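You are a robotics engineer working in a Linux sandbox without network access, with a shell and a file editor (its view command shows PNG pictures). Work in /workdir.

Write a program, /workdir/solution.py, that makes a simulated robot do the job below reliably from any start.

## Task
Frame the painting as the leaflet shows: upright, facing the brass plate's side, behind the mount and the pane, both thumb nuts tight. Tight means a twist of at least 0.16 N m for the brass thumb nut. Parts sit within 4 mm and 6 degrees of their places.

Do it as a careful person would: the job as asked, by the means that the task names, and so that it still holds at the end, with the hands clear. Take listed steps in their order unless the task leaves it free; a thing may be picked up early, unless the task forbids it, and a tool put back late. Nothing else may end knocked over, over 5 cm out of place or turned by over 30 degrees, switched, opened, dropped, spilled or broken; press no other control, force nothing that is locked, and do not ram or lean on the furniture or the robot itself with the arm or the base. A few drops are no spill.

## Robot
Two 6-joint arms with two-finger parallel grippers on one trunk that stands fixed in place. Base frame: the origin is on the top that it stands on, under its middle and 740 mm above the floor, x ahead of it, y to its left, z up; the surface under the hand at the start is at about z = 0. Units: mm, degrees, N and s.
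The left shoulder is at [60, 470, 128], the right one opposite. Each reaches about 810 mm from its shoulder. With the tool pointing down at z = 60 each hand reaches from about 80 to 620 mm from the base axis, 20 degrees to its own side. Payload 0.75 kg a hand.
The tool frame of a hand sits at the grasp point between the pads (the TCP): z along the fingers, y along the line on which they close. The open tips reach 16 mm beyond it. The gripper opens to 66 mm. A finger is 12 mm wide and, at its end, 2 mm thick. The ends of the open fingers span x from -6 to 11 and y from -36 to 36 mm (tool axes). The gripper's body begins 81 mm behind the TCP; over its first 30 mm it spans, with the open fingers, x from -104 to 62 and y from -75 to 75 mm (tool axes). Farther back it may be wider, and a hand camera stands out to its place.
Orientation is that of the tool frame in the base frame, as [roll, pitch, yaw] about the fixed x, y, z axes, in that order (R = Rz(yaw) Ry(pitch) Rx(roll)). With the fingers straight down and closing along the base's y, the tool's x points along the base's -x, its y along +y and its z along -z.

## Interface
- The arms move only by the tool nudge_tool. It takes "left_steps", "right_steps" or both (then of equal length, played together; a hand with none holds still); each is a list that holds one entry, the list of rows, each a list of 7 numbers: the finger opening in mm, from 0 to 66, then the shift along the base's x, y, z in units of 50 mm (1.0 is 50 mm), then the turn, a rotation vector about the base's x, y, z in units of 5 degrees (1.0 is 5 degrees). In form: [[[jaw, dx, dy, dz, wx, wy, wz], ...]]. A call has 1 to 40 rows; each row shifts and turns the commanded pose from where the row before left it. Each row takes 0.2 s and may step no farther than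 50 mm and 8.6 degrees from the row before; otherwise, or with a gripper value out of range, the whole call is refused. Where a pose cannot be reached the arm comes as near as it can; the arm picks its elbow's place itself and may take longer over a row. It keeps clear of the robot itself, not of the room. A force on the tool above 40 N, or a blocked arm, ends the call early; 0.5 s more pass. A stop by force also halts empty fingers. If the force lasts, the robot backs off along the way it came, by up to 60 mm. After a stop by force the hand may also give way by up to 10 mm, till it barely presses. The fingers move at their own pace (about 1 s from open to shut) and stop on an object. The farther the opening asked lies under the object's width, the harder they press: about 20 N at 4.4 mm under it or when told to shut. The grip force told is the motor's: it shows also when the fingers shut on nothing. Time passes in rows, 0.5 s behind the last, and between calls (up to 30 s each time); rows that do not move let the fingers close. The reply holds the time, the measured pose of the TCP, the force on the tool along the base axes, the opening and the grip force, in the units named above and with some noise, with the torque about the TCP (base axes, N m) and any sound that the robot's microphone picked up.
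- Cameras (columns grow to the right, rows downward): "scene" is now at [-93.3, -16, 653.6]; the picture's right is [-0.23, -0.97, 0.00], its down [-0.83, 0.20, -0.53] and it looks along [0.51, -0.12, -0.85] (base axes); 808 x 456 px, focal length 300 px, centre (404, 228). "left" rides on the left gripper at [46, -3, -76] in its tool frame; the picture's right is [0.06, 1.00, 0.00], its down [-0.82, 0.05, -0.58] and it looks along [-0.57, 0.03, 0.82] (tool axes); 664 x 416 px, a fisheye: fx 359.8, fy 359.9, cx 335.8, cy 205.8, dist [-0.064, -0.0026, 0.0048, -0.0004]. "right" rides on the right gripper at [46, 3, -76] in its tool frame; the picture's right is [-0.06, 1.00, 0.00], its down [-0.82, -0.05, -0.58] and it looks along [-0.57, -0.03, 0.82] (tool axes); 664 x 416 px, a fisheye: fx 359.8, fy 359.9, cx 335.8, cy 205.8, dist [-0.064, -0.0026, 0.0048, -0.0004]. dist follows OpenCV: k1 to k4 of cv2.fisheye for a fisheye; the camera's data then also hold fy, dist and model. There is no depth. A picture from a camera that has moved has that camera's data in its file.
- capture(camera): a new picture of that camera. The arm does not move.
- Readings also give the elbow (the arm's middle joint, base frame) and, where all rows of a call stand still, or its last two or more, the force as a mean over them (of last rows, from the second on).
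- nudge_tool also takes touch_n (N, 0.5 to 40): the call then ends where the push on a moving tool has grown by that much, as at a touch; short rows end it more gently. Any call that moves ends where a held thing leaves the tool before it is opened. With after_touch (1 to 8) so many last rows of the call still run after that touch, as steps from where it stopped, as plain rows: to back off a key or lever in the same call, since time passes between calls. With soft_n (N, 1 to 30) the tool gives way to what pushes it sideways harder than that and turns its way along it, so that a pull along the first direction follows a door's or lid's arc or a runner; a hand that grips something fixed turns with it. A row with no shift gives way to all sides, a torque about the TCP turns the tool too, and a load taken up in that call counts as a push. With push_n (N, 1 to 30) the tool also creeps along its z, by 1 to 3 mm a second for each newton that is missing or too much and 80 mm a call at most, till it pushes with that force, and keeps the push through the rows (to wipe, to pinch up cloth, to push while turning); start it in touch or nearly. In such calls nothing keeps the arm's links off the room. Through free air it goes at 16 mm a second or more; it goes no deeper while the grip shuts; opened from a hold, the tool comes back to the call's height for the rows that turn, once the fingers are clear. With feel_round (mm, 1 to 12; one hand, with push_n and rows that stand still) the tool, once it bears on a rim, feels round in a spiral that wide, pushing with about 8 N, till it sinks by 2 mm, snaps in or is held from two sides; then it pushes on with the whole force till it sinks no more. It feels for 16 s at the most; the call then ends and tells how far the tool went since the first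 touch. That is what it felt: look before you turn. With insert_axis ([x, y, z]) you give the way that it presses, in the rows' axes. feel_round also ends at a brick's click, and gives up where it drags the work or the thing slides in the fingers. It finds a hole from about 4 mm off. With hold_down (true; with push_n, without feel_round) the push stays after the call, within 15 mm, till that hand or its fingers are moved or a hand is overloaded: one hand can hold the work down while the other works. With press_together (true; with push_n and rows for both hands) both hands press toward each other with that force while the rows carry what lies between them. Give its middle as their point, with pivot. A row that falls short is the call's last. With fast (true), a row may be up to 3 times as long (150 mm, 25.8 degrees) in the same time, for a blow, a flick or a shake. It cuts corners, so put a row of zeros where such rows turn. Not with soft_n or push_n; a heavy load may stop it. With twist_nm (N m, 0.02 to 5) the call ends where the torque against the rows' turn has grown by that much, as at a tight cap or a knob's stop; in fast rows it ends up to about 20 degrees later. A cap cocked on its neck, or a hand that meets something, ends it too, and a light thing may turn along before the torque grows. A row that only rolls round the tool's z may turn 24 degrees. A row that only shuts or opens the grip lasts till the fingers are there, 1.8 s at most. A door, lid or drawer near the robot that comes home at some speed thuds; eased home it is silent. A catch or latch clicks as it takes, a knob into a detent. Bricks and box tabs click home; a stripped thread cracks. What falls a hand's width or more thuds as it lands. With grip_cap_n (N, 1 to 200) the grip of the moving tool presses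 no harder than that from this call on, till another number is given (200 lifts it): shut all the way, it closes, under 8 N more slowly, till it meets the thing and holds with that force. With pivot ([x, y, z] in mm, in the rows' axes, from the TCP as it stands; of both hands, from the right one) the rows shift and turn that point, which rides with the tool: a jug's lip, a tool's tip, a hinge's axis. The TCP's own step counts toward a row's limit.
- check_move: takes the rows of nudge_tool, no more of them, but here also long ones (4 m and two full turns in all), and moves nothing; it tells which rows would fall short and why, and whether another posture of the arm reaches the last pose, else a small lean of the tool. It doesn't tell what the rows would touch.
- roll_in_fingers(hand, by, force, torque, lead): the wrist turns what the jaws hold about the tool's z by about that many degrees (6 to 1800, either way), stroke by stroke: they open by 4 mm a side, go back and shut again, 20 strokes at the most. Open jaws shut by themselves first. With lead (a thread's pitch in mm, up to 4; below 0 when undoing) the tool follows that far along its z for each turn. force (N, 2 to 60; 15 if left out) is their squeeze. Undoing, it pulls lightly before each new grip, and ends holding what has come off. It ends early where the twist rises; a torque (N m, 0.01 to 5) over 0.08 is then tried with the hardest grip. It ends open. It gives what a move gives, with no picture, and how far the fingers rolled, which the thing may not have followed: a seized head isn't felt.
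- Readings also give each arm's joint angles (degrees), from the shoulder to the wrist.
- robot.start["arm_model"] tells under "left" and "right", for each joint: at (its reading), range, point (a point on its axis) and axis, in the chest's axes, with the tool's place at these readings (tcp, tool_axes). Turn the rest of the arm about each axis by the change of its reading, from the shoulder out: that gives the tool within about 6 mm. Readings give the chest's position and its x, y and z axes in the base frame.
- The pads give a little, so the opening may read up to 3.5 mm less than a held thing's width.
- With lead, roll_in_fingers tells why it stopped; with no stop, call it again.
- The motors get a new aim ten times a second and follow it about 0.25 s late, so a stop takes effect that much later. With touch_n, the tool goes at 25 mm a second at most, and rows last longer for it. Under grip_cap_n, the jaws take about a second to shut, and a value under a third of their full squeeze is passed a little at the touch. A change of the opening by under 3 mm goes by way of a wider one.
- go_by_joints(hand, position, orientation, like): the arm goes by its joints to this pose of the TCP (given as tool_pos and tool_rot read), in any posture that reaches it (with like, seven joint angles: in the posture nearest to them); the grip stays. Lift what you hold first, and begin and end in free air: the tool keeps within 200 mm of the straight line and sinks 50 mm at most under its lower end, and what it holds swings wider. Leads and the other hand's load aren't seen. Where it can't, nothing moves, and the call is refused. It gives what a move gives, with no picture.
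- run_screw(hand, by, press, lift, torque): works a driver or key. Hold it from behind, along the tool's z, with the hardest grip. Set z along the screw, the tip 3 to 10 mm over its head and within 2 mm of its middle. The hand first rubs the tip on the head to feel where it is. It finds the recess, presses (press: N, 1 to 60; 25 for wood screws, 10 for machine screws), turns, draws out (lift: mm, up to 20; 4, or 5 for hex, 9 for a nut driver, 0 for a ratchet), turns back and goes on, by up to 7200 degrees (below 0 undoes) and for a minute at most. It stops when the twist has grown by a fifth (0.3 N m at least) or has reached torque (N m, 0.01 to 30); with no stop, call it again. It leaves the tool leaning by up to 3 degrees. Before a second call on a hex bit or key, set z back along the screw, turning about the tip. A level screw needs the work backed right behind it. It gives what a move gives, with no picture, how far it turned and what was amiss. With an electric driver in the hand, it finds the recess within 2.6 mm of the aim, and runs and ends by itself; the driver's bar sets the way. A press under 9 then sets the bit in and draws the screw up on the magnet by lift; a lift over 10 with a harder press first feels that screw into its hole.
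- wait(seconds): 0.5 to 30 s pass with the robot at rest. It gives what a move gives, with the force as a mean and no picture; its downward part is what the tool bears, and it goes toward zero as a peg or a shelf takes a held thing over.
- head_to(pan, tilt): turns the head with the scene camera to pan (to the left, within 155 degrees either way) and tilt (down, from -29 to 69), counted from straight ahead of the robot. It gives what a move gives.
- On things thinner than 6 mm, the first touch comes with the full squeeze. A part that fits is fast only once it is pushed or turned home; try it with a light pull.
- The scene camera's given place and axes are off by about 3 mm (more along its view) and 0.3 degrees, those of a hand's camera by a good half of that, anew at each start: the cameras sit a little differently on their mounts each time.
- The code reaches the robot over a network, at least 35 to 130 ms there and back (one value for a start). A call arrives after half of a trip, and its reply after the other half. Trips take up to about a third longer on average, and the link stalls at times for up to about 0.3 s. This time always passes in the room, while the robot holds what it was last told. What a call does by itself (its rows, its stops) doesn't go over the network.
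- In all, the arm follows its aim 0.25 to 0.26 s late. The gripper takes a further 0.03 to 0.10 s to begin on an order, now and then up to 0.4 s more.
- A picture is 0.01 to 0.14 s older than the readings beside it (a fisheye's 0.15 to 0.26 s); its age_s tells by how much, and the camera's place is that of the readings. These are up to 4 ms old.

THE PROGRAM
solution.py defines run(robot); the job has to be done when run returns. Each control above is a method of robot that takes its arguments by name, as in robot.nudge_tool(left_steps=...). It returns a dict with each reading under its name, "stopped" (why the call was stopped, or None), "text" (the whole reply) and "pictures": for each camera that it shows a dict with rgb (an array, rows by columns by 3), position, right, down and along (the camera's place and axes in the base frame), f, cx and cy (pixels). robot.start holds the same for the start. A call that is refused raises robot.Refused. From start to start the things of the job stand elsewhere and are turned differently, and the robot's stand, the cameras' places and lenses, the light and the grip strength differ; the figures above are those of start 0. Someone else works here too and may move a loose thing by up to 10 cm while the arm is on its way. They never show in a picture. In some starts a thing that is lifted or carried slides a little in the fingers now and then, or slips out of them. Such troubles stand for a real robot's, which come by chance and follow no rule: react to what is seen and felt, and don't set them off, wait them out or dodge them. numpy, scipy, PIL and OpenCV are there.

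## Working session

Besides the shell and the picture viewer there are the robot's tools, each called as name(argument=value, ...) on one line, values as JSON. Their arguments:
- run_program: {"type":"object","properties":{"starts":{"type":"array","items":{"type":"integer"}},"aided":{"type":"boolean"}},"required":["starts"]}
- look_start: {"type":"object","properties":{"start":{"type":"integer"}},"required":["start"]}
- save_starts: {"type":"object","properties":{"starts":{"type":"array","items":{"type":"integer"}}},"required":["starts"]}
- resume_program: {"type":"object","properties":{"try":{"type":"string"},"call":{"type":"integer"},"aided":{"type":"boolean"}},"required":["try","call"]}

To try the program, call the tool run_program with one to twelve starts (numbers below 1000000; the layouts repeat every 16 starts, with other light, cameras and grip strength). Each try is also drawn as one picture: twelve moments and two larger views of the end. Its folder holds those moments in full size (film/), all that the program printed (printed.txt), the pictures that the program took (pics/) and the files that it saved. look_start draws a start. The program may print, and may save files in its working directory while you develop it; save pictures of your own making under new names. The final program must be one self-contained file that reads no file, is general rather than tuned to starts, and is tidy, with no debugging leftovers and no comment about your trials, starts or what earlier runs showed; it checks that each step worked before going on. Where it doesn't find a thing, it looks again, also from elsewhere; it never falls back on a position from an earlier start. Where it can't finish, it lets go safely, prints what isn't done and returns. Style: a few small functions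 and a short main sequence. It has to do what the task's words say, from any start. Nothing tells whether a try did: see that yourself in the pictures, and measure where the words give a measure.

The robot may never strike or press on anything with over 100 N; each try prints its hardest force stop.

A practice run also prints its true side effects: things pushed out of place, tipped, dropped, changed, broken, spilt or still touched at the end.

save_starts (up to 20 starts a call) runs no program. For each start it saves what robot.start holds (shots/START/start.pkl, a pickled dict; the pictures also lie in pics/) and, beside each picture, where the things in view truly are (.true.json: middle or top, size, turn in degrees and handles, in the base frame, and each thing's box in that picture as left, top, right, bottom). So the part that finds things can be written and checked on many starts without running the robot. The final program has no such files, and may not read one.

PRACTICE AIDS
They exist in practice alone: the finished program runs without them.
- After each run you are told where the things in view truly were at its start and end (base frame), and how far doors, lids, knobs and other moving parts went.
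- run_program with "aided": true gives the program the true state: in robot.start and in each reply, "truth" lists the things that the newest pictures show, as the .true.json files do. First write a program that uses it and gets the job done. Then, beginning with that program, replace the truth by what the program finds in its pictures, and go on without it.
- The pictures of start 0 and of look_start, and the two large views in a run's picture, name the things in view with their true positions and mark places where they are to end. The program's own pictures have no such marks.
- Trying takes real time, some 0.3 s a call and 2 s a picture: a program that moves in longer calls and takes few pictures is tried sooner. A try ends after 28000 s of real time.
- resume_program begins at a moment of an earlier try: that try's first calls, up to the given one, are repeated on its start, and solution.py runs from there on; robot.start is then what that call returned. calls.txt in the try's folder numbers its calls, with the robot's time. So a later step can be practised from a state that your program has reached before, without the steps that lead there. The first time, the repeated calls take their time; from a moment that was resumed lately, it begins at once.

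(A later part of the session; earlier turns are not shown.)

```bash
cd /workdir && cat src/e_motion.py
```

```text
# ---------------------------------------------------------------- getting about

BACK_OFF = 55.0  # from this far behind a grip the hand looks at a thing and comes in
BODY_GAP = 92.0  # the robot does not let a hand come nearer to its own shoulder's axis


class Room:
    """The free space round an arm."""

    def __init__(self, world, arm, without=()):
        self.arm = arm
        things = world.known(without)
        self.loads = [(inverse(arm.pose()) @ thing.pose(), thing.shape.hull) for thing in things if thing.parent is arm]
        self.points = np.vstack([apply(thing.pose(), thing.shape.skin) for thing in things if thing.parent is not arm]
                                + [apply(pose, skin(boxes, 45)) for pose, boxes in world.body(arm)])
        self.high = self.points[self.points[:, 2] > 150]
        self.column = apply(arm.shoulder, grid([0], [0], range(-120, 60, 15)))

    def clearance(self, q, opening=66):
        *limbs, (tool, hand) = self.arm.bulk(q, opening)
        laden = Boxes([(tool, hand)] + [(tool @ pose, hull) for pose, hull in self.loads])
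        near = self.points[norm(self.points - tool[:3, 3], axis=1) < 280]
        as_read = Boxes([(self.arm.shoulder @ links(q)[2], hand)])
        return min(laden.distance(near), laden.lowest() + 8, Boxes(limbs).distance(self.high),
                   2 * (as_read.distance(self.column) - BODY_GAP))


def raised(arm, q, height, pull):
    """The joints with the tool lifted to the height, drawn in by the pull and as much more as it takes."""
    pose = arm.pose(q)
    pose[2, 3] = max(pose[2, 3], height)
    outward = turn("z", q[0])[:3, 0]
    pull = np.clip((apply(pose, (0, 0, -HAND)) - arm.shoulder[:3, 3]) @ outward - 190, 0, pull)
    for more in range(0, 300, 10):
        q = arm.solve(shift(*-(pull + more) * outward) @ pose)
        if q[2] > JOINT_LOW[2]:
            break
    return np.clip(q, JOINT_LOW, JOINT_HIGH)


def travel(world, arm, pose):
    """Go to the pose through free air, over whatever stands in the way."""
    arm.regain_step()
    room, start, goal = Room(world, arm), arm.joints(), arm.solve(pose)
    if leeway(goal) < -4:
        raise Trouble(f"the {arm.name} arm does not reach")
    opening = max(arm.jaw, arm.opening())
    ends = [(arm.pose(q)[:3, 3], 0.7 * room.clearance(q, opening)) for q in (start, goal)]

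    def shortfall(way):
        steps = [q for a, b in zip([start] + way, way) for q in np.linspace(a, b, 2 + int(abs(b - a).max() / 3))]
        return max(min([32] + [free + 0.2 * norm(arm.pose(q)[:3, 3] - at) for at, free in ends])
                   - room.clearance(q, opening) for q in steps)

    def over(height, pull):
        return [raised(arm, q, height - drop, pull * (drop == 0))
                for q, drop in ((start, 140), (start, 70), (start, 0), (goal, 0), (goal, 70), (goal, 140))]

    options = []
    for height, pull in ((0, 0), (180, 0), (250, 0), (310, 0), (310, 100), (360, 0), (360, 130), (330, 300)):
        way = over(height, pull) + [goal]
        options.append((shortfall(way), way))
        if options[-1][0] <= 0:
            break
    worst, way = min(options, key=lambda option: option[0])
    if worst > 18:
        raise Trouble(f"the {arm.name} arm has no free way")
    arm.drive(way)


def tuck(world, arm):
    """Put the arm where it is in nobody's way."""
    pose = arm.shoulder @ turn("z", 5 * arm.side) @ shift(200, 0, 175) @ DOWN
    if norm((pose - arm.pose())[:3, 3]) > 40:
        travel(world, arm, pose)


def clear_view(world):
    """Before anything is known: draw both arms up, in and aside."""
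    for arm in world.arms:
        arm.regain_step()
        arm.jaw, q = 66, arm.joints()
        arm.drive([raised(arm, q, 290, 0), raised(arm, q, 305, 500)])
        tuck(world, arm)


def go_and_face(world, arm, target, stances):
    """Point the hand's camera at the target from the first stance that is free and within reach."""
    room = Room(world, arm)
    for stance in stances:
        pose = arm.viewpoint(target, *stance)
        q = arm.solve(pose)
        if leeway(q) > 3 and room.clearance(q) > 45:
            arm.jaw = 66
            travel(world, arm, pose)
            return True
    return False


def calibrate(world, arm):
    """Learn the errors of an arm and its camera from its fingers and from views of the plinth."""
    seen = 0
    for number, (tilt, roll) in enumerate(((10, 0), (35, -70), (5, 80), (45, 10), (20, 40), (20, -40))):
        stances = [(distance, tilt + more, roll) for distance in (290, 340) for more in (0, 10, 20, 30)]
        if seen == 4 or not go_and_face(world, arm, apply(world.plinth.pose(), (0, 0, 45)), stances):
            continue
        if number == 0:
            fingers = Thing("fingers", fingers_shape(arm.opening()), world.belief)
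            fingers.put(arm.pose(), (0.4, 0.3, 0.7, 0.3, 0.3, 0.3), arm, arm.pose())
            world.observe(View(world.link.picture(arm.name), arm), fingers)
        view = arm.view()
        fit = world.fit(view, world.plinth)
        if fit.quality > 0.6:
            world.accept(view, world.plinth, fit)
            seen += 1
    if seen < 3:
        raise Trouble(f"the {arm.name} hand's camera does not find the plinth")


def look_around(world, found):
    """Survey the table with the head's camera, and from ever more places with the hands', until found()."""
    for arm in world.arms:
        tuck(world, arm)
    for pan, tilt in ((0, 55), (-20, 62), (20, 62), (0, 55)):
        world.link.call("head_to", pan=pan, tilt=tilt)
        world.survey(world.head)
        if pan == 0 and found():
            return True
    for arm, ys in zip(world.arms[::-1], ((-420, -220, -30), (30, 220, 420))):
        for y, x in product(ys, (190, 400)):
            stances = [(distance, tilt, roll) for roll in (0, 90, -90) for distance in (380, 440) for tilt in (-15, 0, 20)]
            if not found() and go_and_face(world, arm, np.array([x, y, 0]), stances):
                world.survey(arm)
        tuck(world, arm)
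    return found()


# ---------------------------------------------------------------- choosing an arm and a grip

class Planner:
    """Chooses how a thing is to be taken, and a place to set it down if one grip does not serve."""

    def __init__(self, world, thing):
        self.world, self.thing = world, thing
        self.rooms = {arm: Room(world, arm, [thing]) for arm in world.arms}
        self.ways = list(product(world.arms, thing.shape.grips))

    def cost(self, arm, grip, pose, rise=35, back=BACK_OFF, with_room=True):
        """The cost of holding the thing at the pose, of lifting it from there and of backing off."""
        tool = pose @ grip.pose
        joints = []
        for place in (shift(z=rise) @ tool, tool, tool @ shift(z=-back)):
            joints.append(arm.solve(place))
            if leeway(joints[-1]) < 1:
                return np.inf
        free = min(self.rooms[arm].clearance(q, grip.opening) for q in joints) if with_room else 30
        stretch = max(55 - joints[1][2], 0) / 25
        return 5 / (min(map(leeway, joints)) + 2) + stretch + (10 / free) ** 2 if free > 1.5 else np.inf

    def costs(self, poses, *moves):
        found = [(grip.cost / 2 + self.cost(arm, grip, pose, *moves), arm, grip, number)
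                 for arm, grip in self.ways for number, pose in enumerate(poses)]
        return sorted((item for item in found if item[0] < np.inf), key=lambda item: item[0])

    def free_places(self):
        """Poses on the table where the thing would stand well clear of all else."""
        points = np.vstack([room.points for room in self.rooms.values()])[::3] * (1, 1, 0)
        spots = grid(range(130, 460, 40), range(-340, 261, 40))
        poses = [shift(x, y) @ turn("z", yaw) for x, y in spots for yaw in range(0, 360, 30)
                 if norm(points[:, :2] - (x, y), axis=1).min() > 55]
        return [pose for pose in poses if Boxes([(pose, self.thing.shape.hull)]).distance(points) > 35]

    def choose(self, seat):
        """Returns the cost, the arm, the grip, and either the number of the seat's pose or a pose on the table."""
        low = min(seat.entry, 30)
        takes = self.costs([self.thing.pose()])
        gives = self.costs([shift(z=low) @ pose for pose in seat.poses()], seat.hover - low, 15)
        if self.thing in self.world.nuts:
            gives = [give for give in gives if lean(give[2].pose) < 1]
        plans = [(a + b, arm, grip, number) for a, arm, grip, _ in takes for b, other_arm, other_grip, number in gives
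                 if arm is other_arm and grip is other_grip]
        if takes and gives and min([plan[0] for plan in plans], default=np.inf) > takes[0][0] + gives[0][0] + 4:
            plans += self.by_way_of_the_table(takes, gives)
        return min(plans, key=lambda plan: plan[0], default=(np.inf, None, None, None))

    def by_way_of_the_table(self, takes, gives):
        def plan(place, with_room):
            first, second = [min(((cost + grip.cost / 2 + self.cost(arm, grip, place, with_room=with_room), arm, grip)
                                  for cost, arm, grip, _ in ends[:6]), key=lambda item: item[0])
                             for ends in (takes, gives)]
            return 2.5 + first[0] + second[0], first[1], first[2], place

        rough = sorted((plan(place, False) for place in self.free_places()), key=lambda item: item[0])
        return [item for item in (plan(item[3], True) for item in rough[:25]) if item[0] < np.inf]
```

```bash
cd /workdir && cat src/f_job.py; cat dev/harness.py dev/tr.sh dev/build.sh dev/ed.py
```

```text
# ---------------------------------------------------------------- handling a part

SLIDE = (4, 0.1, 4, 0.2, 5, 0.2)  # how a part may slide between the pads, in tool axes
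CREEP = (0.25, 0.05, 0.25, 0.15, 0.3, 0.15)
STANDOFF, BITE = 8.0, 7.0  # a part is lined up so far above its guides, and first let in by so much
SNUG, TIGHT = 0.1, 0.23  # N m


class Seat:
    """A place on a base, the parts that may fill it, and how far above it they enter their guides."""

    def __init__(self, name, parts, base, place, entry, turns=(0,), outward=0.0):
        self.name, self.parts, self.base, self.place, self.entry = name, parts, base, place, entry
        self.turns, self.outward = turns, outward
        self.hover = entry + min(22, entry + 3)
        self.done = False

    def poses(self):
        return [self.base.pose() @ self.place() @ turn("z", angle) for angle in self.turns]

    def gap(self, thing):
        """How far the thing's lower end is beside its place, and above it."""
        tips = thing.shape.tips
        gaps = [apply(thing.pose(), tips) - apply(pose, tips) for pose in self.poses()]
        return min((norm(gap[:, :2], axis=1).max(), gap[:, 2].max()) for gap in gaps)

    def holds(self, thing):
        aside, height = self.gap(thing)
        return aside < 3.8 and abs(height) < 2.6 and lean(thing.pose()) < 4

    def free_parts(self):
        """The parts that are known and not built in elsewhere."""
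        return [part for part in self.parts if part.known and (part.parent is not self.base or self.gap(part)[0] < 30)]


def in_hand(thing, sigma):
    if thing.shape.dome is not None:
        sigma = np.minimum(sigma, (9, 9, 9, 0.2, 0.2, 0.2))
    return spread(thing.pose(), sigma, thing.parent.pose() @ shift(*PAD))


def tool_for(thing, pose):
    """The tool's pose at which the held thing has the pose."""
    return pose @ inverse(thing.pose()) @ thing.parent.pose()


def tips_of(thing):
    return apply(inverse(thing.parent.pose()) @ thing.pose(), thing.shape.tips)


def is_held(thing):
    return max(thing.grip.width - 4.5, 0.4) < thing.parent.opening() < thing.grip.width + 2


def watch(world, thing, cameras):
    """See how the thing lies in the fingers."""
    if not is_held(thing):
        raise Trouble(f"the fingers do not hold the {thing.name}")
    world.belief.blur(thing.part, in_hand(thing, CREEP))
    if not (world.track(world.look(cameras, thing), thing, in_hand(thing, SLIDE))
            or world.track(world.look({*cameras, world.head}, thing), thing, 9 * in_hand(thing, SLIDE))):
        raise Trouble(f"the {thing.name} is not seen in the fingers")


def inspect(world, arm, thing, closely):
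    """See with the hand's camera that the thing is still there, and how exactly it stands."""
    before, (view,) = thing.pose(), world.look([arm], thing)
    if thing.parent:
        seen = world.confirm(view, thing.parent) | (thing.parent is world.plinth) and world.observe(view, thing) > GOOD_FIT
    elif closely and thing in world.sides:
        middle = shift(*np.mean(thing.shape.hull[0], 0))
        seen = world.search(view, thing, [before @ middle @ turn("z", a) @ inverse(middle) for a in range(0, 360, 15)])
    else:
        seen = world.confirm(view, thing)
    if not seen and not thing.parent:
        thing.forget()
    if not seen or abs(untwist(inverse(before) @ thing.pose())).max() > 25:
        raise Trouble(f"the {thing.name} is not where it was")


def pick(world, arm, thing, grip, rise):
    arm.jaw = 66
    travel(world, arm, thing.pose() @ grip.pose @ shift(z=-BACK_OFF))
    inspect(world, arm, thing, True)
    arm.jaw = grip.opening
    arm.glide(thing.pose() @ grip.pose @ shift(z=-34), 10)
    inspect(world, arm, thing, False)
    arm.glide(thing.pose() @ grip.pose @ shift(z=-1))
    arm.settle(thing.pose() @ grip.pose, [PAD], 1)
    arm.set_jaw(0)
    x, _, z, _, pitch, _ = untwist(inverse(arm.pose()) @ thing.pose() @ grip.pose)
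    held = arm.pose() @ twist((x, 0, z, 0, pitch, 0)) @ inverse(grip.pose)
    thing.put(held, (0.8, 0.4, 0.8, 0.7, 1, 0.7), arm, arm.pose() @ shift(*PAD))
    thing.grip = grip
    if is_held(thing):
        arm.glide(shift(z=rise) @ arm.pose())
    watch(world, thing, [arm, world.head])


def let_go(arm, opening):
    """Open the fingers and draw them back, straight as far as the arm reaches."""
    arm.set_jaw(opening)
    backs = [arm.pose() @ shift(z=-back) for back in (42, 34, 28, 22, 16)]
    arm.glide(next((pose for pose in backs if leeway(arm.solve(pose)) > -3), backs[-1]), 8)


def put_down(world, thing, place):
    arm = thing.parent
    travel(world, arm, tool_for(thing, shift(z=35) @ place))
    watch(world, thing, [arm, world.head])
    arm.glide(tool_for(thing, shift(z=6) @ place))
    arm.settle(tool_for(thing, shift(z=5) @ place), tips_of(thing), 1.5)
    arm.glide(tool_for(thing, shift(z=-1) @ level(thing.pose())))
    thing.put(level(thing.pose()), (2, 2, 0.3, 0.1, 0.1, 3))
    let_go(arm, thing.grip.opening)


def post_watcher(world, arm, seat):
    """Bring the other hand's camera to where it sees the part enter."""
    other, = [each for each in world.arms if each is not arm]
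    target = apply(seat.poses()[0], (0, 0, seat.entry + 10))
    x, y, _ = target - other.shoulder[:3, 3]
    facing = degrees(atan2(*seat.base.pose()[1::-1, 0]) - atan2(y, x))
    stances = [(distance, tilt, 0, facing - other.side * aside)
               for distance in (290, 330, 380) for aside in (35, 50, 20, 65) for tilt in (36, 46)]
    return [other] if go_and_face(world, other, target, stances) else [world.head]


def line_up(world, thing, mouth, cameras):
    """Hold the thing just above mouth(), and see that it is there."""
    arm = thing.parent

    def aim():
        return arm.pose(arm.swung(arm.solve(tool_for(thing, mouth())), -STANDOFF))

    arm.glide(aim())
    for _ in range(4):
        arm.settle(aim(), tips_of(thing), 1)
        watch(world, thing, cameras)
        if not world.plinth_seen:
            raise Trouble("the plinth is not where it was")
        if arm.miss(aim(), tips_of(thing)) < 1.3:
            return


def enter(world, thing, seat, above, cameras):
    """Let the held thing's lower end into its guides; lift it and aim again where it lands on them."""
    arm = thing.parent
    for _ in range(5):
        line_up(world, thing, partial(above, seat.entry), cameras)
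        arm.drive([arm.swung(arm.joints(), seat.gap(thing)[1] - seat.entry + BITE)], 3)
        watch(world, thing, cameras)
        aside, height = seat.gap(thing)
        if aside < 4 and height < seat.entry - 2.6:
            return
        arm.drive([arm.swung(arm.joints(), -14)], 5)
        watch(world, thing, cameras)
    raise Trouble(f"the {thing.name} does not enter")


def lower(world, thing, seat, above, cameras):
    """Slide the thing down its guides, as far as the fingers have room."""
    behind = thing in world.sheets[1:] and seat.base is world.plinth
    for height in np.linspace(seat.entry - BITE, 11 if behind else 1, 2 + int(seat.entry / 36))[1:]:
        thing.parent.glide(tool_for(thing, above(height) @ shift(seat.outward)))
        watch(world, thing, cameras)
        if seat.gap(thing)[1] > height + 7:
            raise Trouble(f"the {thing.name} sticks in its guides")


def insert(world, thing, seat, number):
    arm = thing.parent

    def above(height):
        return shift(z=height) @ seat.poses()[number]

    travel(world, arm, tool_for(thing, above(seat.hover)))
    cameras = post_watcher(world, arm, seat) + [arm]
    watch(world, thing, cameras)
    enter(world, thing, seat, above, cameras)
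    if thing in world.nuts:
        thing.put(above(seat.gap(thing)[1]), (0.3, 0.3, 1, 0.1, 0.1, 0.1), seat.base)
        tighten(world, arm, thing, seat, cameras)
    else:
        lower(world, thing, seat, above, cameras[:1])
        thing.put(above(0) @ shift(seat.outward / 2), IN_GUIDES, seat.base)
    let_go(arm, 7 if thing in world.sheets else thing.grip.opening)
    seen = world.track(world.look(cameras, thing), thing, spread(thing.pose(), (1, 1, 5, 1, 1, 3)))
    seat.done = seen and seat.holds(thing)


def grip_nut_afresh(world, arm, nut, cameras):
    """Open, wind the wrist back, and shut on the nut again right on the axis of its rod."""
    arm.set_jaw(38)
    arm.roll(-150 - arm.command[5], 23)
    world.belief.blur(world.plinth.part, spread(world.plinth.pose(), NUDGED) / 16)
    world.belief.blur(nut.part, np.diag([0, 0, 0.5, 0, 0, 0]))
    if not world.track(world.look(cameras, nut), nut, spread(nut.pose(), (1, 1, 2, 0, 0, 0))):
        raise Trouble("the thumb nut is not seen on its rod")
    pose = level(arm.pose()) @ turn("x", 180)
    pose[:3, 3] = apply(nut.pose(), nut.shape.grips[0].pose[:3, 3])
    arm.settle(pose, [PAD * (0, 0, 1)], 0.75)
    arm.set_jaw(0)


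def tighten(world, arm, nut, seat, cameras):
    """Run the nut down in long strokes; once it bears on the rail, turn it slowly up to the torque."""
    snug = False
    for _ in range(18):
        grip_nut_afresh(world, arm, nut, cameras)
        if snug and seat.holds(nut) and arm.roll(56, 1.5, twist_nm=TIGHT):
            return
        snug = arm.roll(146 - arm.command[5], 8, twist_nm=SNUG)
    raise Trouble("the thumb nut does not get tight")


def carry(world, seat):
    """Take a part and bring it to the seat, or to a place on the table from where it can be brought there."""
    plans = [(Planner(world, part).choose(seat), part) for part in seat.free_parts()]
    (cost, arm, grip, where), thing = min(plans, key=lambda plan: plan[0][0] - 99 * (plan[1].parent is seat.base))
    if cost == np.inf:
        raise Trouble(f"no arm can bring the {thing.name} to its place")
    grip.cost += 1
    pick(world, arm, thing, grip, way_out(thing, seat))
    if np.ndim(where):
        put_down(world, thing, where)
    else:
        insert(world, thing, seat, where)
    grip.cost -= 1


def way_out(thing, seat):
    """How far the thing has to rise to come free."""
    aside, height = seat.gap(thing)
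    return max(seat.hover - height, 0) if aside < 30 else 35


def set_aside(world, thing):
    """Put a held sheet back into its slot, and anything else on a free place on the table."""
    if thing in world.sheets:
        return insert(world, thing, Seat("slot", [thing], world.block, lambda: world.slots[thing], 30 - SLOT_FLOOR), 0)
    planner, grip = Planner(world, thing), copy(thing.grip)
    grip.pose = tool_for(thing, np.eye(4))
    places = sorted(planner.free_places(), key=lambda place: planner.cost(thing.parent, grip, place, with_room=False))
    if not places:
        raise Trouble("the table has no free place")
    put_down(world, thing, min(places[:40], key=lambda place: planner.cost(thing.parent, grip, place)))


def free_hands(world, seat):
    """After a mishap: set aside what is still held, and let go of all else."""
    for arm, thing in product(world.arms, world.things):
        if thing.parent is arm and is_held(thing):
            arm.glide(shift(z=way_out(thing, seat)) @ arm.pose())
            tuck(world, world.arms[arm is world.arms[0]])
            watch(world, thing, [arm, world.head])
            set_aside(world, thing)
        elif thing.parent is arm:
            thing.forget()
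    for arm in world.arms:
        if arm.jaw == 0:
            let_go(arm, arm.opening() + 12)


def fill(world, seat):
    """Try again and again to get a part into the seat."""
    for _ in range(8):
        if not look_around(world, lambda: world.plinth.known and seat.free_parts()):
            raise Trouble(f"no part for the {seat.name} is to be found")
        try:
            carry(world, seat)
        except Trouble as trouble:
            print(f"{seat.name}: {trouble}; trying again")
            free_hands(world, seat)
        if seat.done:
            return
    raise Trouble(f"the {seat.name} does not go in")


# ---------------------------------------------------------------- the job

def between_sides(world, groove):
    """The place on the plinth of a sheet that runs in the same groove of both sides, as they stand."""
    back = inverse(world.plinth.pose())
    places = sorted((back @ side.pose() for side in world.sides), key=lambda place: place[1, 3])
    right, left = [apply(place, (-8.5, s * groove * GROOVE_PITCH, SIDE_HEIGHT)) for place, s in zip(places, (1, -1))]
    x, y, _ = left - right
    return shift(*(left + right)[:2] / 2, BED) @ turn("z", degrees(atan2(-x, y)))


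def seats(world):
    """The leaflet's steps, in its order."""
    def fixed(y, z, yaw=0):
        return lambda: shift(0, y, z) @ turn("z", yaw)

    plinth, ends, top = world.plinth, (("right", -1), ("left", 1)), BED + SIDE_HEIGHT
    roof = top - LIP + RAIL_HEIGHT
    return ([Seat(f"{name} side", world.sides, plinth, fixed(s * ROD_Y, BED, s * 90), ROD_TOP - BED, outward=1.2)
             for name, s in ends]
            + [Seat(sheet.name, [sheet], plinth, partial(between_sides, world, groove), SIDE_HEIGHT)
               for sheet, groove in zip(world.sheets, (1, 0, -1))]
            + [Seat("top rail", [world.rail], plinth, fixed(0, top - LIP), ROD_TOP - top, (0, 180))]
            + [Seat(f"{name} thumb nut", world.nuts, plinth, fixed(s * ROD_Y, roof), ROD_TOP - roof, range(0, 360, 60))
               for name, s in ends])


def get_ready(world):
    clear_view(world)
    if not look_around(world, lambda: world.plinth.known):
        raise Trouble("the plinth is not to be found")
    for arm in world.arms:
        calibrate(world, arm)
        tuck(world, arm)


def run(robot):
    world = World(robot)
    steps = seats(world)
    try:
        get_ready(world)
        for seat in steps:
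            fill(world, seat)
    except Trouble as trouble:
        print(f"Giving up: {trouble}. Not done: {', '.join(seat.name for seat in steps if not seat.done)}.")
    for arm in world.arms:
        tuck(world, arm)

# ======== DEV HARNESS
import pickle as _pk, traceback as _tb, time as _time
_LOG = []; _W = []; _N = [0]
np.set_printoptions(suppress=True, linewidth=220, precision=2)
def _label(w, x):
    if x is None: return None
    return x.name if isinstance(x, Arm) else w.things.index(x)
def _state(w):
    return dict(mean=w.belief.mean.copy(), cov=w.belief.cov.copy(), given=w.head.given.copy(),
                reading={k: v for k, v in w.link.reading.items() if k not in ('pictures', 'arm_model')},
                things=[(None if t.place is None else t.place.copy(), _label(w, t.parent)) for t in w.things],
                arms=[(a.command.copy(), a.jaw, a.in_step) for a in w.arms])
def _restore(w, s):
    w.belief.mean, w.belief.cov, w.head.given = s['mean'].copy(), s['cov'].copy(), s['given'].copy()
    for t, (p, par) in zip(w.things, s['things']):
        t.place = p; t.parent = None if par is None else w.things[par] if isinstance(par, int) else w.arms[par == 'right']
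    for a, x in zip(w.arms, s['arms']): a.command, a.jaw, a.in_step = x[:3]
_TXT = []
def note(*a):
    _TXT.append('%d ' % _N[0] + ' '.join(('%.2f' % x if isinstance(x, float) else str(x)) for x in a))
def _pp(T):
    return '[%.1f %.1f %.1f | %.1f %.1f %.1f]' % (*T[:3, 3], *Rotation.from_matrix(T[:3, :3]).as_euler('xyz', degrees=True))
def _wrap(cls, name, after=None, before=None):
    old = getattr(cls, name) if cls else globals().get(name)
    if old is None: return
    def new(*a, **k):
        if before: before(*a, **k)
        r = old(*a, **k)
        if after: after(r, *a, **k)
        return r
    if cls: setattr(cls, name, new)
    else: globals()[name] = new
def _after_call(r, link, control, **k):
    _N[0] += 1
    slim = {a: b for a, b in r.items() if a != 'pictures'}
    slim['pictures'] = {c: {a: b for a, b in p.items() if a != 'rgb'} for c, p in (r.get('pictures') or {}).items()}
    _LOG.append((_N[0], control, k, slim, _state(_W[0]) if control != 'nudge_tool' else [(a.command.copy(), a.joints()) for a in _W[0].arms]))
    if control == 'capture': note('capture', k['camera'])
    elif control == 'nudge_tool':
        a = _W[0].arms['right_steps' in k]
        note('  move', a.name[0], len(k[a.name + '_steps'][0]), 't', r['t'], _pp(a.pose()), 'lag', a.joints() - a.command, 'w', a.opening(), 'F', r[a.name + '_force'],
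             r['stopped'] or '', *[l for l in r['text'].split('\n') if any(x in l.lower() for x in ('sound', 'reach', 'heard', 'thud', 'click', 'crack', 'left the'))])
    else: note(control, k, r['stopped'], r['text'][:400].split('\nt:')[0] if control not in ('head_to', 'go_by_joints') else '')
_FITS = []
def _after_fit(f, w, view, thing, *a):
    _FITS.append('%s%s:%.2f' % (getattr(view.camera, 'name', 'h')[0], w.things.index(thing) if thing in w.things else 'F', f.quality))
def _after_track(r, w, views, focus, *a, **k):
    c = apply(focus.pose(), np.mean(focus.shape.hull[0], 0))
    T = [t for t in _LOG[-1][3].get('truth', []) if t['name'].split()[-1] == focus.name.split()[-1]]
    t = min(T, key=lambda t: norm(t['centre'] - c)) if T else None
    note('   =', r, _short(focus), 'mid', c.round(1), *(['TRUE', t['centre'], int(t['yaw']), t['tilt']] if t else []),
         *(['inhand', _pp(inverse(focus.parent.pose()) @ focus.pose())] if isinstance(focus.parent, Arm) else []), 'Q', *[x.split(':')[0][0] + x[-3:] for x in _FITS])
    _FITS.clear()
def _flush(*a, **k):
    if _FITS: note('    fits', *[x for x in _FITS if not x.endswith('0.00')])
    _FITS.clear()
def _short(x):
    if isinstance(x, Thing): return '%s%d' % (x.name, _W[0].things.index(x)) + (_pp(x.pose()) if x.known else '')
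    if isinstance(x, (Arm, Seat)): return x.name
    if isinstance(x, Grip): return 'grip' + _pp(x.pose)
    if isinstance(x, np.ndarray) and x.shape == (4, 4): return _pp(x)
    if isinstance(x, Fit): return 'q%.2f' % x.quality
    if isinstance(x, (tuple, list)): return '(' + ' '.join(map(_short, x)) + ')'
    if isinstance(x, (float, np.floating)): return '%.2f' % x
    if isinstance(x, (int, bool, str, np.bool_)) or x is None: return str(x)
    return ''
def _trace(cls, name):
    _wrap(cls, name, lambda r, *a, **k: note('<', name, _short(r), *[_short(x) for x in a if isinstance(x, Thing)]), lambda *a, **k: note('>', name, *map(_short, a)))
def _install():
    _wrap(World, '__init__', before=lambda w, r: _W.insert(0, w))
    _wrap(Link, 'call', _after_call)
    _wrap(World, 'fit', _after_fit)
    _trace(World, 'search'); _trace(Planner, 'choose')
    _wrap(World, 'track', _after_track, _flush); _wrap(World, 'look', _flush); _wrap(None, 'calibrate', _flush); _trace(Thing, 'forget'); _trace(Seat, 'holds')
    _wrap(World, 'confirm', lambda r, w, v, t: note('   confirm', r, t.name, float(colour_score(v, t.shape, t.pose(), v.free)[0]) if t.shape.tints else ''))
    for n in _TRACED: _trace(None, n)
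    Trouble.__init__ = lambda s, m: (Exception.__init__(s, m), note('TROUBLE', m))[0]
_TRACED = 'calibrate pick insert put_down tighten fill line_up lower free_hands set_aside'.split()
_run = run
def run(robot):
    _install(); t0 = _time.process_time()
    try: _run(robot)
    except Exception: note(_tb.format_exc()); print(_tb.format_exc()[-300:])
    finally:
        if _W:
            for t in _W[0].things: note('END', _short(t))
            _LOG.append((_N[0] + 1, 'end', {}, {}, _state(_W[0])))
        print('calls', _N[0], 'cpu %.0f' % (_time.process_time() - t0), 'troubles', sum('TROUBLE' in x for x in _TXT))
        _pk.dump(_LOG, open('log.pkl', 'wb')); open('trace.txt', 'w').write('\n'.join(_TXT) + '\n')
#!/bin/bash
# tr.sh run from to [grep -v pattern]
awk -v a=$2 -v b=$3 '$1>=a && $1<=b' /workdir/runs/$1/trace.txt | grep -v "${4:-END}" | sed -E 's/ +/ /g; s/\[ /[/g; s/ \]/]/g' | cut -c1-${W:-200}
#!/bin/bash
# build.sh [extra.py ...]  -> solution.py with harness ; build.sh final -> clean
cd /workdir
if [ "$1" = final ]; then cat src/*.py > solution.py; else cat src/*.py "$@" dev/harness.py > solution.py; fi
cat src/*.py > /tmp/prog.py; grep -q '^def run' /tmp/prog.py || echo 'def run(robot): pass' >> /tmp/prog.py; cat dev/harness.py >> /tmp/prog.py
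python3 -c "import ast;ast.parse(open('/workdir/solution.py').read())" && wc -l solution.py

def sub(path, old, new, every=False):
    import glob
    path = glob.glob('/workdir/src/' + path + '_*.py')[0] if len(path) == 1 else '/workdir/' + path
    s = open(path).read()
    assert old in s, (path, old)
    assert every or s.count(old) == 1, (path, old, s.count(old))
    open(path, 'w').write(s.replace(old, new))
def block(path, start, end, new):
    """replace from start marker up to (not including) end marker"""
    import glob
    path = glob.glob('/workdir/src/' + path + '_*.py')[0] if len(path) == 1 else '/workdir/' + path
    s = open(path).read()
    assert s.count(start) == 1, (start, s.count(start))
    i = s.index(start); j = s.index(end, i + 1) if end else len(s)
    open(path, 'w').write(s[:i] + new + s[j:])
```

```bash
cd /workdir && tail -4 src/a_shapes.py; head -50 src/b_vision.py; for s in 16 17 18 20 24 26 27 29; do echo "== $s"; grep -E "TROUBLE|> tighten|< tighten" runs/012_start$s/trace.txt | cut -c1-130; done
```

```text
        whole.tints += [(tint, points + offset) for tint, points in shape.tints]
    return whole


# ---------------------------------------------------------------- pictures

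class View:
    """One picture with its lens, and the camera that took it."""

    def __init__(self, picture, camera):
        self.camera = camera
        self.focal = np.array([picture["f"], picture.get("fy", picture["f"])])
        self.centre = np.array([picture["cx"], picture["cy"]])
        self.lens = picture["dist"] if picture.get("model") == "fisheye" else None
        self.image = cv2.GaussianBlur(np.asarray(picture["rgb"], np.float32), (0, 0), 0.7)
        self.size = np.array(self.image.shape[1::-1])
        self.free = np.zeros(self.image.shape[:2], np.uint8)
        self.free[4:-4, 4:-4] = 1

    def bend(self, angle):
        square = angle * angle
        return 1 + square * np.polyval(self.lens[::-1], square)

    def project(self, points):
        """Pixels of points given in the camera's axes."""
        if self.lens is None:
            return points[..., :2] / np.maximum(points[..., 2:], 1) * self.focal + self.centre
        radius = norm(points[..., :2], axis=-1, keepdims=True) + 1e-9
        angle = np.arctan2(radius, points[..., 2:])
        return points[..., :2] * angle * self.bend(np.minimum(angle, 1.5)) / radius * self.focal + self.centre

    def on_plane(self, pixels, height):
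        """Where the pixels' rays meet a level plane."""
        flat = (pixels - self.centre) / self.focal
        rays = np.c_[flat, np.ones(len(flat))]
        if self.lens is not None:
            angle = radius = norm(flat, axis=1, keepdims=True) + 1e-9
            for _ in range(8):
                angle = radius / self.bend(angle)
            rays = np.c_[flat / radius * np.sin(angle), np.cos(angle)]
        eye = self.camera.eye()
        rays = rays @ eye[:3, :3].T
        return eye[:3, 3] + rays * (height - eye[2, 3]) / np.minimum(rays[:, 2:], -1e-3)

    def pixels(self, points):
        return self.project(apply(inverse(self.camera.eye()), points))

    def read(self, layer, pixels):
        u = np.clip(np.rint(pixels), 0, self.size - 1).astype(int)
        return layer[u[..., 1], u[..., 0]]

    def cover(self, outline):
        """Leave out what lies behind an outline given in the camera's axes."""
        dense = np.vstack([np.linspace(a, b, 6) for a, b in zip(outline, np.roll(outline, -1, 0))])
== 16
276 > tighten  right thumb nut9[330.1 -31.7 161.7 | 0.0 0.2 0.6] right thumb nut (left right)
365 < tighten None thumb nut9[286.9 -51.6 155.8 | 0.0 0.2 -10.8]
419 > tighten  left thumb nut10[320.1 118.3 161.9 | -0.2 -0.1 -130.9] left thumb nut (right left)
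508 < tighten None thumb nut10[307.4 128.1 155.6 | -0.2 -0.0 -127.2]
== 17
152 TROUBLE the mount is not where it was
157 TROUBLE the mount is not where it was
164 TROUBLE the mount is not where it was
169 TROUBLE the mount is not where it was
174 TROUBLE the mount is not where it was
179 TROUBLE the mount is not where it was
357 > tighten  left thumb nut10[331.0 18.7 163.0 | 0.2 0.1 59.9] right thumb nut (right left)
559 TROUBLE the thumb nut does not get tight
576 TROUBLE the right arm was stopped: stopped in row 5 (right hand): the held thing left the tool; the commanded pose is now the 
670 TROUBLE the thumb nut does not enter
752 TROUBLE the thumb nut does not enter
841 TROUBLE the thumb nut does not enter
931 TROUBLE the thumb nut does not enter
948 TROUBLE the right thumb nut does not go in
== 18
357 > tighten  right thumb nut10[329.2 -137.1 163.9 | 0.0 0.0 -0.4] right thumb nut (left right)
426 TROUBLE the right arm was stopped: stopped in row 36 (right hand): the held thing left the tool; the commanded pose is now the
435 TROUBLE the thumb nut is not where it was
474 TROUBLE the plinth is not where it was
479 TROUBLE the right arm was stopped: stopped in row 6 (right hand): the held thing left the tool; the commanded pose is now the 
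== 20
173 TROUBLE the mount is not where it was
178 TROUBLE the mount is not where it was
183 TROUBLE the mount is not where it was
190 TROUBLE the mount is not where it was
197 TROUBLE the mount is not where it was
241 TROUBLE the pane is not where it was
246 TROUBLE the pane is not where it was
383 TROUBLE the right arm was stopped: stopped in row 9 (right hand): the held thing left the tool; the commanded pose is now the 
448 > tighten  left thumb nut10[331.9 13.5 163.1 | 0.0 -0.2 179.8] right thumb nut (right left)
644 TROUBLE the thumb nut does not get tight
663 TROUBLE the right arm was stopped: stopped in row 7 (right hand): the held thing left the tool; the commanded pose is now the 
664 TROUBLE the right arm does not reach
== 24
303 > tighten  right thumb nut10[278.6 -84.8 162.5 | -0.1 -0.0 -120.7] right thumb nut (left right)
388 < tighten None thumb nut10[274.8 -88.4 155.7 | -0.1 -0.0 -123.4]
455 > tighten  left thumb nut9[286.8 83.6 162.2 | 0.0 0.1 -3.6] left thumb nut (right left)
551 < tighten None thumb nut9[286.4 88.7 156.3 | 0.0 0.1 -3.4]
== 26
366 > tighten  left thumb nut9[331.0 14.4 164.2 | 0.1 0.0 60.3] right thumb nut (right left)
564 TROUBLE the thumb nut does not get tight
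584 TROUBLE the right arm was stopped: stopped in row 5 (right hand): the held thing left the tool; the commanded pose is now the 
662 > tighten  left thumb nut10[320.8 11.6 158.4 | 0.1 -0.1 178.2] right thumb nut (right left)
742 TROUBLE the thumb nut is not seen on its rod
749 TROUBLE the thumb nut is not where it was
754 TROUBLE the thumb nut is not where it was
759 TROUBLE the thumb nut is not where it was
759 TROUBLE the right thumb nut does not go in
== 27
301 > tighten  right thumb nut10[329.5 -134.8 161.3 | -0.0 0.1 -60.0] right thumb nut (left right)
385 < tighten None thumb nut10[322.9 -138.3 155.8 | -0.0 0.1 -62.0]
396 TROUBLE the thumb nut is not where it was
445 > tighten  left thumb nut9[330.0 34.8 161.2 | -0.1 -0.0 -122.1] left thumb nut (right left)
545 < tighten None thumb nut9[320.7 44.2 156.0 | -0.1 0.0 -119.8]
== 29
374 > tighten  right thumb nut10[225.6 -36.2 161.4 | -0.0 0.0 -59.7] right thumb nut (left right)
472 < tighten None thumb nut10[221.3 -40.1 154.7 | -0.0 0.1 -60.8]
527 > tighten  left thumb nut9[225.4 133.0 162.1 | -0.0 0.1 -61.1] left thumb nut (right left)
618 < tighten None thumb nut9[217.7 145.5 156.0 | -0.0 0.1 -58.8]
```

```bash
cd /workdir && W=170 dev/tr.sh 012_start16 276 366 'capture\|fits\|END\|plinth0' 
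```

```text
276 = True thumb nut9[329.5 -31.9 161.7 | -1.0 0.8 0.4] mid [329.6 -31.7 172.2] TRUE [330.0, -36.0, 172.0] -60 0 inhand [-0.7 -0.0 21.4 | 179.2 0.2 90.0] Q l.62 r.67 l.66
276 > tighten right thumb nut9[330.1 -31.7 161.7 | 0.0 0.2 0.6] right thumb nut (left right)
277 move r 3 t 534.40 [331.6 -29.2 172.7 | -178.8 0.7 90.4] lag [0.08 1.21 -1.56 0.1 1.03 0.08] w 38.40 F [3.1, 5.6, 8.0] 
278 move r 16 t 538.10 [336.6 -30.1 173.7 | -179.5 0.6 28.8] lag [-0.46 0.78 -1. 0.17 -0.04 0.88] w 38.90 F [-1.4, -4.0, -0.3] 
280 = True thumb nut9[329.1 -32.2 161.4 | 0.0 0.2 0.6] mid [329.1 -32.2 171.9] TRUE [299.0, -36.0, 177.0] -60 10 Q l.46 r.15 l.47 r.18 r.21 l.47
281 move r 5 t 540.40 [330.6 -31.2 181.7 | -180.0 -0.2 28.7] lag [-0.16 3.15 -1. 0.11 0.38 -0.16] w 38.40 F [10.5, 15.7, 2.4] 
282 move r 3 t 541.50 [329.2 -31.3 181.8 | -179.7 -0.0 28.7] lag [-0.15 3.03 -0.79 0.19 0.35 -0.11] w 38.40 F [11.3, 18.8, 6.0] 
283 move r 3 t 542.70 [329.7 -31.9 181.8 | -179.9 -0.1 28.7] lag [-0.14 3. -0.85 0.19 0.37 -0.13] w 38.40 F [5.9, 9.7, 2.1] 
284 move r 3 t 543.90 [329.5 -32.2 182.4 | -179.9 -0.1 28.7] lag [-0.15 2.89 -0.86 0.19 0.42 -0.14] w 38.40 F [6.7, 8.9, 0.8] 
285 move r 3 t 545.40 [328.6 -31.7 182.4 | -179.8 -0.0 28.8] lag [-0.09 2.9 -0.87 0.33 0.45 -0.16] w 22.50 F [9.2, 17.7, 5.7] 
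286 move r 39 t 556.20 [325.6 -33.7 183.7 | -179.6 0.4 95.1] lag [0.12 2.7 -0.78 0.25 1.24 -0.47] w 22.50 F [-1.9, -2.5, -1.1] 
287 move r 3 t 557.50 [327.0 -33.9 183.5 | -179.8 0.4 94.8] lag [0.01 2.68 -0.69 0.15 1. -0.29] w 38.50 F [-1.0, -3.2, -8.2] 
288 move r 15 t 561.10 [327.4 -32.6 182.7 | -179.8 -0.1 30.3] lag [-0.03 2.44 -0.13 0.34 0.14 0.19] w 38.50 F [2.2, 3.3, -2.6] 
290 = True thumb nut9[322.3 -39.3 161.3 | 0.0 0.2 -1.2] mid [322.4 -39.3 171.8] TRUE [323.0, -43.0, 172.0] 94 0 Q l.59 r.69 l.62 r.69 r.72 l.53
291 move r 4 t 563.40 [323.2 -39.6 180.5 | -179.9 0.1 30.2] lag [-0.31 2.97 -0.77 0.37 0.44 -0.24] w 38.50 F [11.1, 16.5, 5.1] 
292 move r 3 t 564.50 [323.1 -39.6 180.6 | -179.9 0.1 30.2] lag [-0.34 2.96 -0.77 0.41 0.48 -0.26] w 38.50 F [9.8, 15.2, 5.0] 
293 move r 3 t 565.70 [322.9 -39.7 180.7 | -179.9 0.2 30.2] lag [-0.37 2.91 -0.7 0.45 0.49 -0.27] w 38.50 F [9.0, 15.6, 4.0] 
294 move r 3 t 567.30 [322.5 -39.2 180.9 | -179.8 0.0 30.3] lag [-0.31 2.83 -0.62 0.48 0.34 -0.3] w 22.60 F [9.3, 12.8, 0.7] 
295 move r 39 t 575.60 [318.9 -39.5 181.0 | -179.6 0.4 95.3] lag [0.07 2.86 -0.68 0.34 1.01 -0.39] w 22.50 F [-1.7, -1.5, -3.1] 
296 move r 3 t 577.00 [319.8 -39.1 182.9 | -179.8 0.1 95.1] lag [0.01 2.79 -0.93 0.35 0.99 -0.26] w 37.50 F [-3.4, -4.2, -5.6] 
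297 move r 15 t 580.50 [320.5 -38.2 181.4 | -179.9 -0.1 30.3] lag [0. 2.7 -0.5 0.3 0.26 0.51] w 37.50 F [2.8, 4.2, -1.4] 
299 = True thumb nut9[318.3 -40.2 160.2 | 0.0 0.2 -2.3] mid [318.4 -40.2 170.7] TRUE [319.0, -44.0, 171.0] 158 0 Q l.61 r.70 l.66 r.69 r.70 l.62
300 move r 3 t 582.70 [318.6 -39.9 179.3 | 180.0 -0.0 30.5] lag [-0.23 2.95 -0.66 0.27 0.4 -0.33] w 37.50 F [10.2, 17.7, 4.8] 
301 move r 3 t 584.10 [319.1 -40.1 179.4 | 179.9 -0.1 30.5] lag [-0.24 2.94 -0.65 0.13 0.37 -0.35] w 22.90 F [7.6, 12.3, 0.7] 
302 move r 39 t 592.40 [314.8 -40.5 179.3 | -179.6 0.4 95.7] lag [0.07 2.83 -0.46 0.35 0.9 -0.47] w 22.80 F [-4.8, -5.9, -7.2] 
303 move r 3 t 593.80 [315.6 -39.8 182.2 | -179.8 0.2 95.5] lag [0.03 2.85 -1.06 0.35 1.13 -0.34] w 37.80 F [-2.4, -4.4, -6.5] 
304 move r 15 t 597.40 [317.7 -39.2 179.8 | -179.9 -0.3 30.9] lag [-0.09 2.74 -0.4 0.25 0.09 0.14] w 37.80 F [8.9, 15.7, 4.6] 
306 = True thumb nut9[314.6 -41.3 159.2 | 0.0 0.2 -3.4] mid [314.7 -41.3 169.7] TRUE [315.0, -45.0, 170.0] -136 0 Q l.57 r.67 l.67 r.67 r.68 l.67
307 move r 3 t 599.50 [314.0 -41.4 178.6 | 180.0 -0.0 31.1] lag [-0.16 2.75 -0.33 0.08 0.25 -0.31] w 37.80 F [10.6, 16.8, 5.3] 
308 move r 3 t 600.80 [314.0 -42.0 178.6 | 180.0 0.1 31.0] lag [-0.22 2.7 -0.24 0.13 0.31 -0.26] w 22.90 F [9.5, 15.9, 4.6] 
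309 move r 39 t 609.20 [311.3 -42.5 179.7 | -179.8 0.4 95.6] lag [0.04 2.58 -0.26 0.07 0.81 -0.06] w 22.90 F [-5.9, -11.1, -8.2] 
310 move r 3 t 610.50 [311.4 -41.9 181.2 | -179.9 0.2 95.3] lag [0.05 2.57 -0.53 0.11 0.88 0.24] w 37.90 F [-2.7, -2.3, -5.5] 
311 move r 15 t 614.10 [312.5 -40.1 182.3 | -179.7 -0.5 31.2] lag [0.05 2.39 -0.42 0.09 0.13 0.33] w 37.90 F [2.3, 4.2, -1.1] 
313 = True thumb nut9[310.9 -43.2 158.5 | 0.0 0.2 -4.5] mid [311. -43.2 169.] TRUE [311.0, -47.0, 169.0] -71 0 Q l.71 r.62 l.73 r.61 r.66 l.62
314 move r 3 t 616.10 [310.9 -42.6 178.9 | -179.9 -0.1 31.2] lag [0.06 2.85 -0.7 0.09 0.37 0.28] w 37.90 F [8.6, 17.4, 5.2] 
315 move r 3 t 617.70 [310.9 -43.1 179.0 | -179.8 -0.0 31.1] lag [-0.03 2.78 -0.61 0.23 0.38 0.3] w 22.90 F [8.5, 15.8, 2.6] 
316 move r 40 t 629.40 [308.3 -43.9 179.6 | -179.6 0.2 95.8] lag [0.15 2.69 -0.58 0.32 0.92 -0.16] w 22.80 F [-5.8, -8.5, -7.7] 
317 move r 3 t 630.80 [309.0 -44.2 180.0 | -179.7 0.2 95.6] lag [0.1 2.69 -0.64 0.24 0.94 -0.03] w 37.90 F [-1.6, -3.0, -4.7] 
318 move r 15 t 634.30 [310.6 -43.4 180.6 | -179.6 -0.3 31.2] lag [-0.04 2.44 -0.34 0.3 0.17 0.21] w 37.80 F [3.7, 8.2, 1.0] 
320 = True thumb nut9[301.8 -45.3 158.1 | 0.0 0.2 -7.1] mid [301.9 -45.4 168.6] TRUE [302.0, -49.0, 169.0] 53 0 Q l.62 r.67 l.67 r.67 r.71 l.60
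321 move r 4 t 636.60 [302.7 -44.5 178.5 | 180.0 -0.1 31.2] lag [-0.25 3.05 -1.19 0.2 0.63 -0.22] w 37.80 F [9.0, 15.9, 4.5] 
322 move r 3 t 637.80 [301.7 -44.7 179.0 | -179.8 0.0 31.2] lag [-0.25 2.94 -1.01 0.22 0.65 -0.21] w 37.80 F [9.7, 16.4, 4.3] 
323 move r 3 t 638.90 [301.6 -44.7 179.1 | -179.8 0.0 31.2] lag [-0.24 2.93 -1.01 0.42 0.72 0.01] w 37.80 F [7.5, 14.1, 3.6] 
324 move r 3 t 640.10 [301.7 -44.8 178.8 | -179.7 -0.2 31.2] lag [-0.25 2.72 -0.61 0.44 0.36 -0.05] w 37.80 F [8.8, 15.8, 4.5] 
325 move r 3 t 641.20 [301.5 -45.5 179.2 | -179.8 -0.1 31.1] lag [-0.25 2.67 -0.6 0.43 0.26 0.03] w 37.80 F [1.7, 4.4, -2.1] 
326 move r 3 t 642.60 [301.5 -45.5 179.3 | 180.0 -0.2 31.2] lag [-0.17 2.7 -0.66 0.2 0.31 0.] w 22.80 F [6.1, 9.7, -0.1] 
327 move r 39 t 652.60 [297.8 -47.2 179.9 | -179.8 0.6 96.7] lag [0.13 2.49 -0.44 0.16 1.01 -0.1] w 22.60 F [-1.7, -1.9, -2.5] 
328 move r 3 t 654.10 [298.1 -47.0 180.4 | -179.9 0.5 96.5] lag [0.12 2.47 -0.5 0.14 0.97 0.08] w 37.60 F [-0.6, -1.7, -3.1] 
329 move r 15 t 657.70 [300.4 -45.4 180.8 | 180.0 -0.4 32.1] lag [-0. 2.39 -0.44 0.08 0.17 0.35] w 37.60 F [7.3, 13.1, 3.9] 
331 = True thumb nut9[297.3 -47.7 157.5 | 0.0 0.2 -8.2] mid [297.3 -47.7 168.] TRUE [298.0, -52.0, 168.0] 121 0 Q l.64 r.60 l.67 r.62 r.65 l.62
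332 move r 3 t 659.70 [298.2 -47.5 177.7 | -179.8 -0.3 32.0] lag [-0.26 2.7 -0.48 0.16 0.1 -0.17] w 37.60 F [9.1, 15.3, 3.7] 
333 move r 3 t 660.80 [297.5 -48.1 177.9 | -179.9 -0.2 32.2] lag [-0.21 2.62 -0.39 0.12 -0.11 -0.02] w 37.60 F [5.1, 8.7, 0.1] 
334 move r 3 t 662.40 [297.1 -48.7 178.0 | 180.0 -0.0 32.2] lag [-0.21 2.63 -0.43 0.14 0.14 -0.04] w 22.30 F [3.4, 3.7, -1.4] 
335 move r 39 t 672.70 [293.3 -49.0 177.6 | -179.6 0.5 97.0] lag [0.12 2.64 -0.36 0.23 0.68 -0.14] w 22.30 F [-1.6, -1.3, -2.8] 
336 move r 3 t 674.10 [294.1 -49.2 177.4 | -179.8 0.5 96.7] lag [0.1 2.61 -0.27 0.07 0.55 0.13] w 38.50 F [-0.9, -0.2, -8.4] 
337 move r 15 t 677.60 [295.2 -48.0 178.3 | 180.0 -0.0 32.5] lag [0.03 2.54 -0.34 0.14 0.13 0.32] w 38.40 F [2.2, 4.7, -2.4] 
339 = True thumb nut9[286.9 -51.6 156.9 | 0.0 0.2 -10.8] mid [286.9 -51.6 167.4] TRUE [287.0, -56.0, 167.0] -112 0 Q l.72 r.63 l.75 r.68 r.68 l.72
340 move r 4 t 679.80 [286.2 -52.0 177.5 | 179.9 0.2 32.6] lag [-0.14 2.84 -0.88 0.16 0.79 -0.24] w 38.40 F [9.4, 15.4, 3.8] 
341 move r 3 t 681.00 [286.1 -52.4 177.1 | 180.0 -0.1 32.2] lag [0.1 2.52 -0.32 0.1 0.36 0.12] w 38.40 F [4.5, 11.7, 0.7] 
342 move r 4 t 682.30 [286.2 -52.0 177.5 | -179.9 -0.1 32.2] lag [0.1 0.27 0.42 0.18 0.14 0.28] w 38.40 F [-4.3, -7.4, -2.2] 
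343 move r 3 t 683.50 [286.7 -52.0 177.3 | -179.9 -0.2 32.2] lag [0.1 0.22 0.45 0.13 0.01 0.34] w 38.40 F [-4.8, -7.8, -1.1] 
344 move r 3 t 685.00 [287.4 -51.9 177.4 | -179.9 -0.3 32.2] lag [0.05 0.25 0.39 0.08 -0.05 0.29] w 22.80 F [-5.6, -8.6, 0.2] 
345 move r 39 t 697.00 [287.2 -51.3 176.5 | -179.5 0.4 97.7] lag [0.02 1.06 -0.73 0.29 1.17 -0.38] w 22.60 F [-3.1, -2.6, 5.2] 
346 move r 3 t 698.40 [287.5 -51.1 176.6 | -179.6 0.4 97.5] lag [0.01 1.04 -0.71 0.27 1.05 -0.19] w 37.60 F [-5.6, -11.5, -3.1] 
347 move r 15 t 701.90 [288.8 -49.4 174.1 | 180.0 -0.1 32.9] lag [0.05 1.04 -0.24 0.07 -0.04 0.45] w 37.60 F [3.5, 6.0, 3.9] 
349 = True thumb nut9[287.0 -51.6 156.1 | 0.0 0.2 -10.8] mid [287. -51.6 166.6] TRUE [287.0, -56.0, 167.0] -47 0 Q l.00 r.60 l.00 r.62 r.62 l.00
350 move r 4 t 704.00 [287.6 -50.9 175.5 | 179.9 0.1 33.4] lag [0.07 3.07 -1.05 0.13 0.44 0.04] w 37.60 F [5.8, 12.2, 1.1] 
351 move r 3 t 705.20 [287.6 -51.6 177.1 | 180.0 -0.1 33.0] lag [0.05 2.78 -0.85 0.07 0.55 -0.09] w 37.60 F [8.4, 14.7, 4.2] 
352 move r 3 t 706.70 [287.5 -51.7 176.9 | -179.9 -0.1 32.9] lag [0.02 2.71 -0.7 0.16 0.42 -0.12] w 22.90 F [6.4, 15.0, 2.5] 
353 move r 39 t 710.60 [287.4 -51.7 177.0 | -179.8 -0.2 -18.1] lag [0.09 2.64 -0.61 0.03 0.34 -244.48] w 22.90 F [0.0, 1.6, -0.1] stopped in row 7 (right hand): the torqu
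354 move r 3 t 712.00 [287.4 -51.8 177.0 | -179.7 -0.1 -17.3] lag [-0.04 -0.06 0.09 0.08 -0.09 -0.83] w 37.90 F [0.2, -0.1, -0.6] 
355 move r 5 t 713.50 [285.8 -52.7 179.0 | -179.3 0.6 34.2] lag [-0.33 -0.03 -0.35 1.05 0.8 -1.12] w 37.90 F [-1.7, -2.2, 0.2] 
357 = True thumb nut9[286.9 -51.6 155.8 | 0.0 0.2 -10.8] mid [287. -51.6 166.3] TRUE [287.0, -56.0, 166.0] -97 0 Q l.00 r.62 l.00 r.63 r.63 l.00
358 move r 3 t 715.50 [286.3 -52.0 178.1 | -179.2 0.3 34.9] lag [-0.48 -0.05 -0.82 1.18 0.81 -1.07] w 37.90 F [2.3, 4.8, 3.4] 
359 move r 3 t 716.70 [286.3 -52.0 177.9 | -179.2 0.3 34.9] lag [-0.56 -0.05 -0.79 1.31 0.86 -1.19] w 37.90 F [0.3, -0.7, 2.4] 
360 move r 3 t 717.80 [286.2 -52.0 177.8 | -179.2 0.4 34.9] lag [-0.65 0.01 -0.84 1.48 1.02 -1.33] w 37.90 F [-0.5, 0.2, 1.8] 
361 move r 3 t 719.00 [287.1 -51.3 177.5 | -179.5 -0.0 35.0] lag [-0.58 0.03 -0.83 1.11 0.79 -1.38] w 37.90 F [-3.2, -8.0, -3.7] 
362 move r 3 t 720.20 [286.7 -51.2 177.4 | -179.5 -0.0 35.0] lag [-0.57 0.01 -0.78 1.2 0.78 -1.45] w 37.90 F [-0.8, -2.7, -0.4] 
363 move r 3 t 721.30 [286.6 -51.1 177.3 | -179.5 -0.0 35.0] lag [-0.59 0.02 -0.77 1.2 0.77 -1.56] w 37.90 F [-1.1, -4.0, -0.9] 
364 move r 3 t 722.90 [287.5 -51.9 177.0 | -179.8 -0.0 35.0] lag [-0.62 0.06 -0.8 0.93 0.88 -1.6] w 22.90 F [-2.7, -8.5, -0.5] 
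364 > holds right thumb nut thumb nut9[286.9 -51.6 155.8 | 0.0 0.2 -10.8]
364 < holds True thumb nut9[286.9 -51.6 155.8 | 0.0 0.2 -10.8]
365 move r 40 t 729.20 [287.9 -51.5 176.4 | -179.8 -0.3 14.3] lag [-0.53 -0.05 -0.49 0.68 0.4 -36.82] w 22.30 F [-1.2, -1.7, -2.9] stopped in row 15 (right hand): the tor
365 < tighten None thumb nut9[286.9 -51.6 155.8 | 0.0 0.2 -10.8]
366 move r 3 t 730.70 [287.9 -51.5 176.4 | -179.8 -0.4 14.6] lag [0. -0.02 0.03 -0.01 -0.04 -0.3] w 48.40 F [-0.3, -1.5, -1.7] 
```

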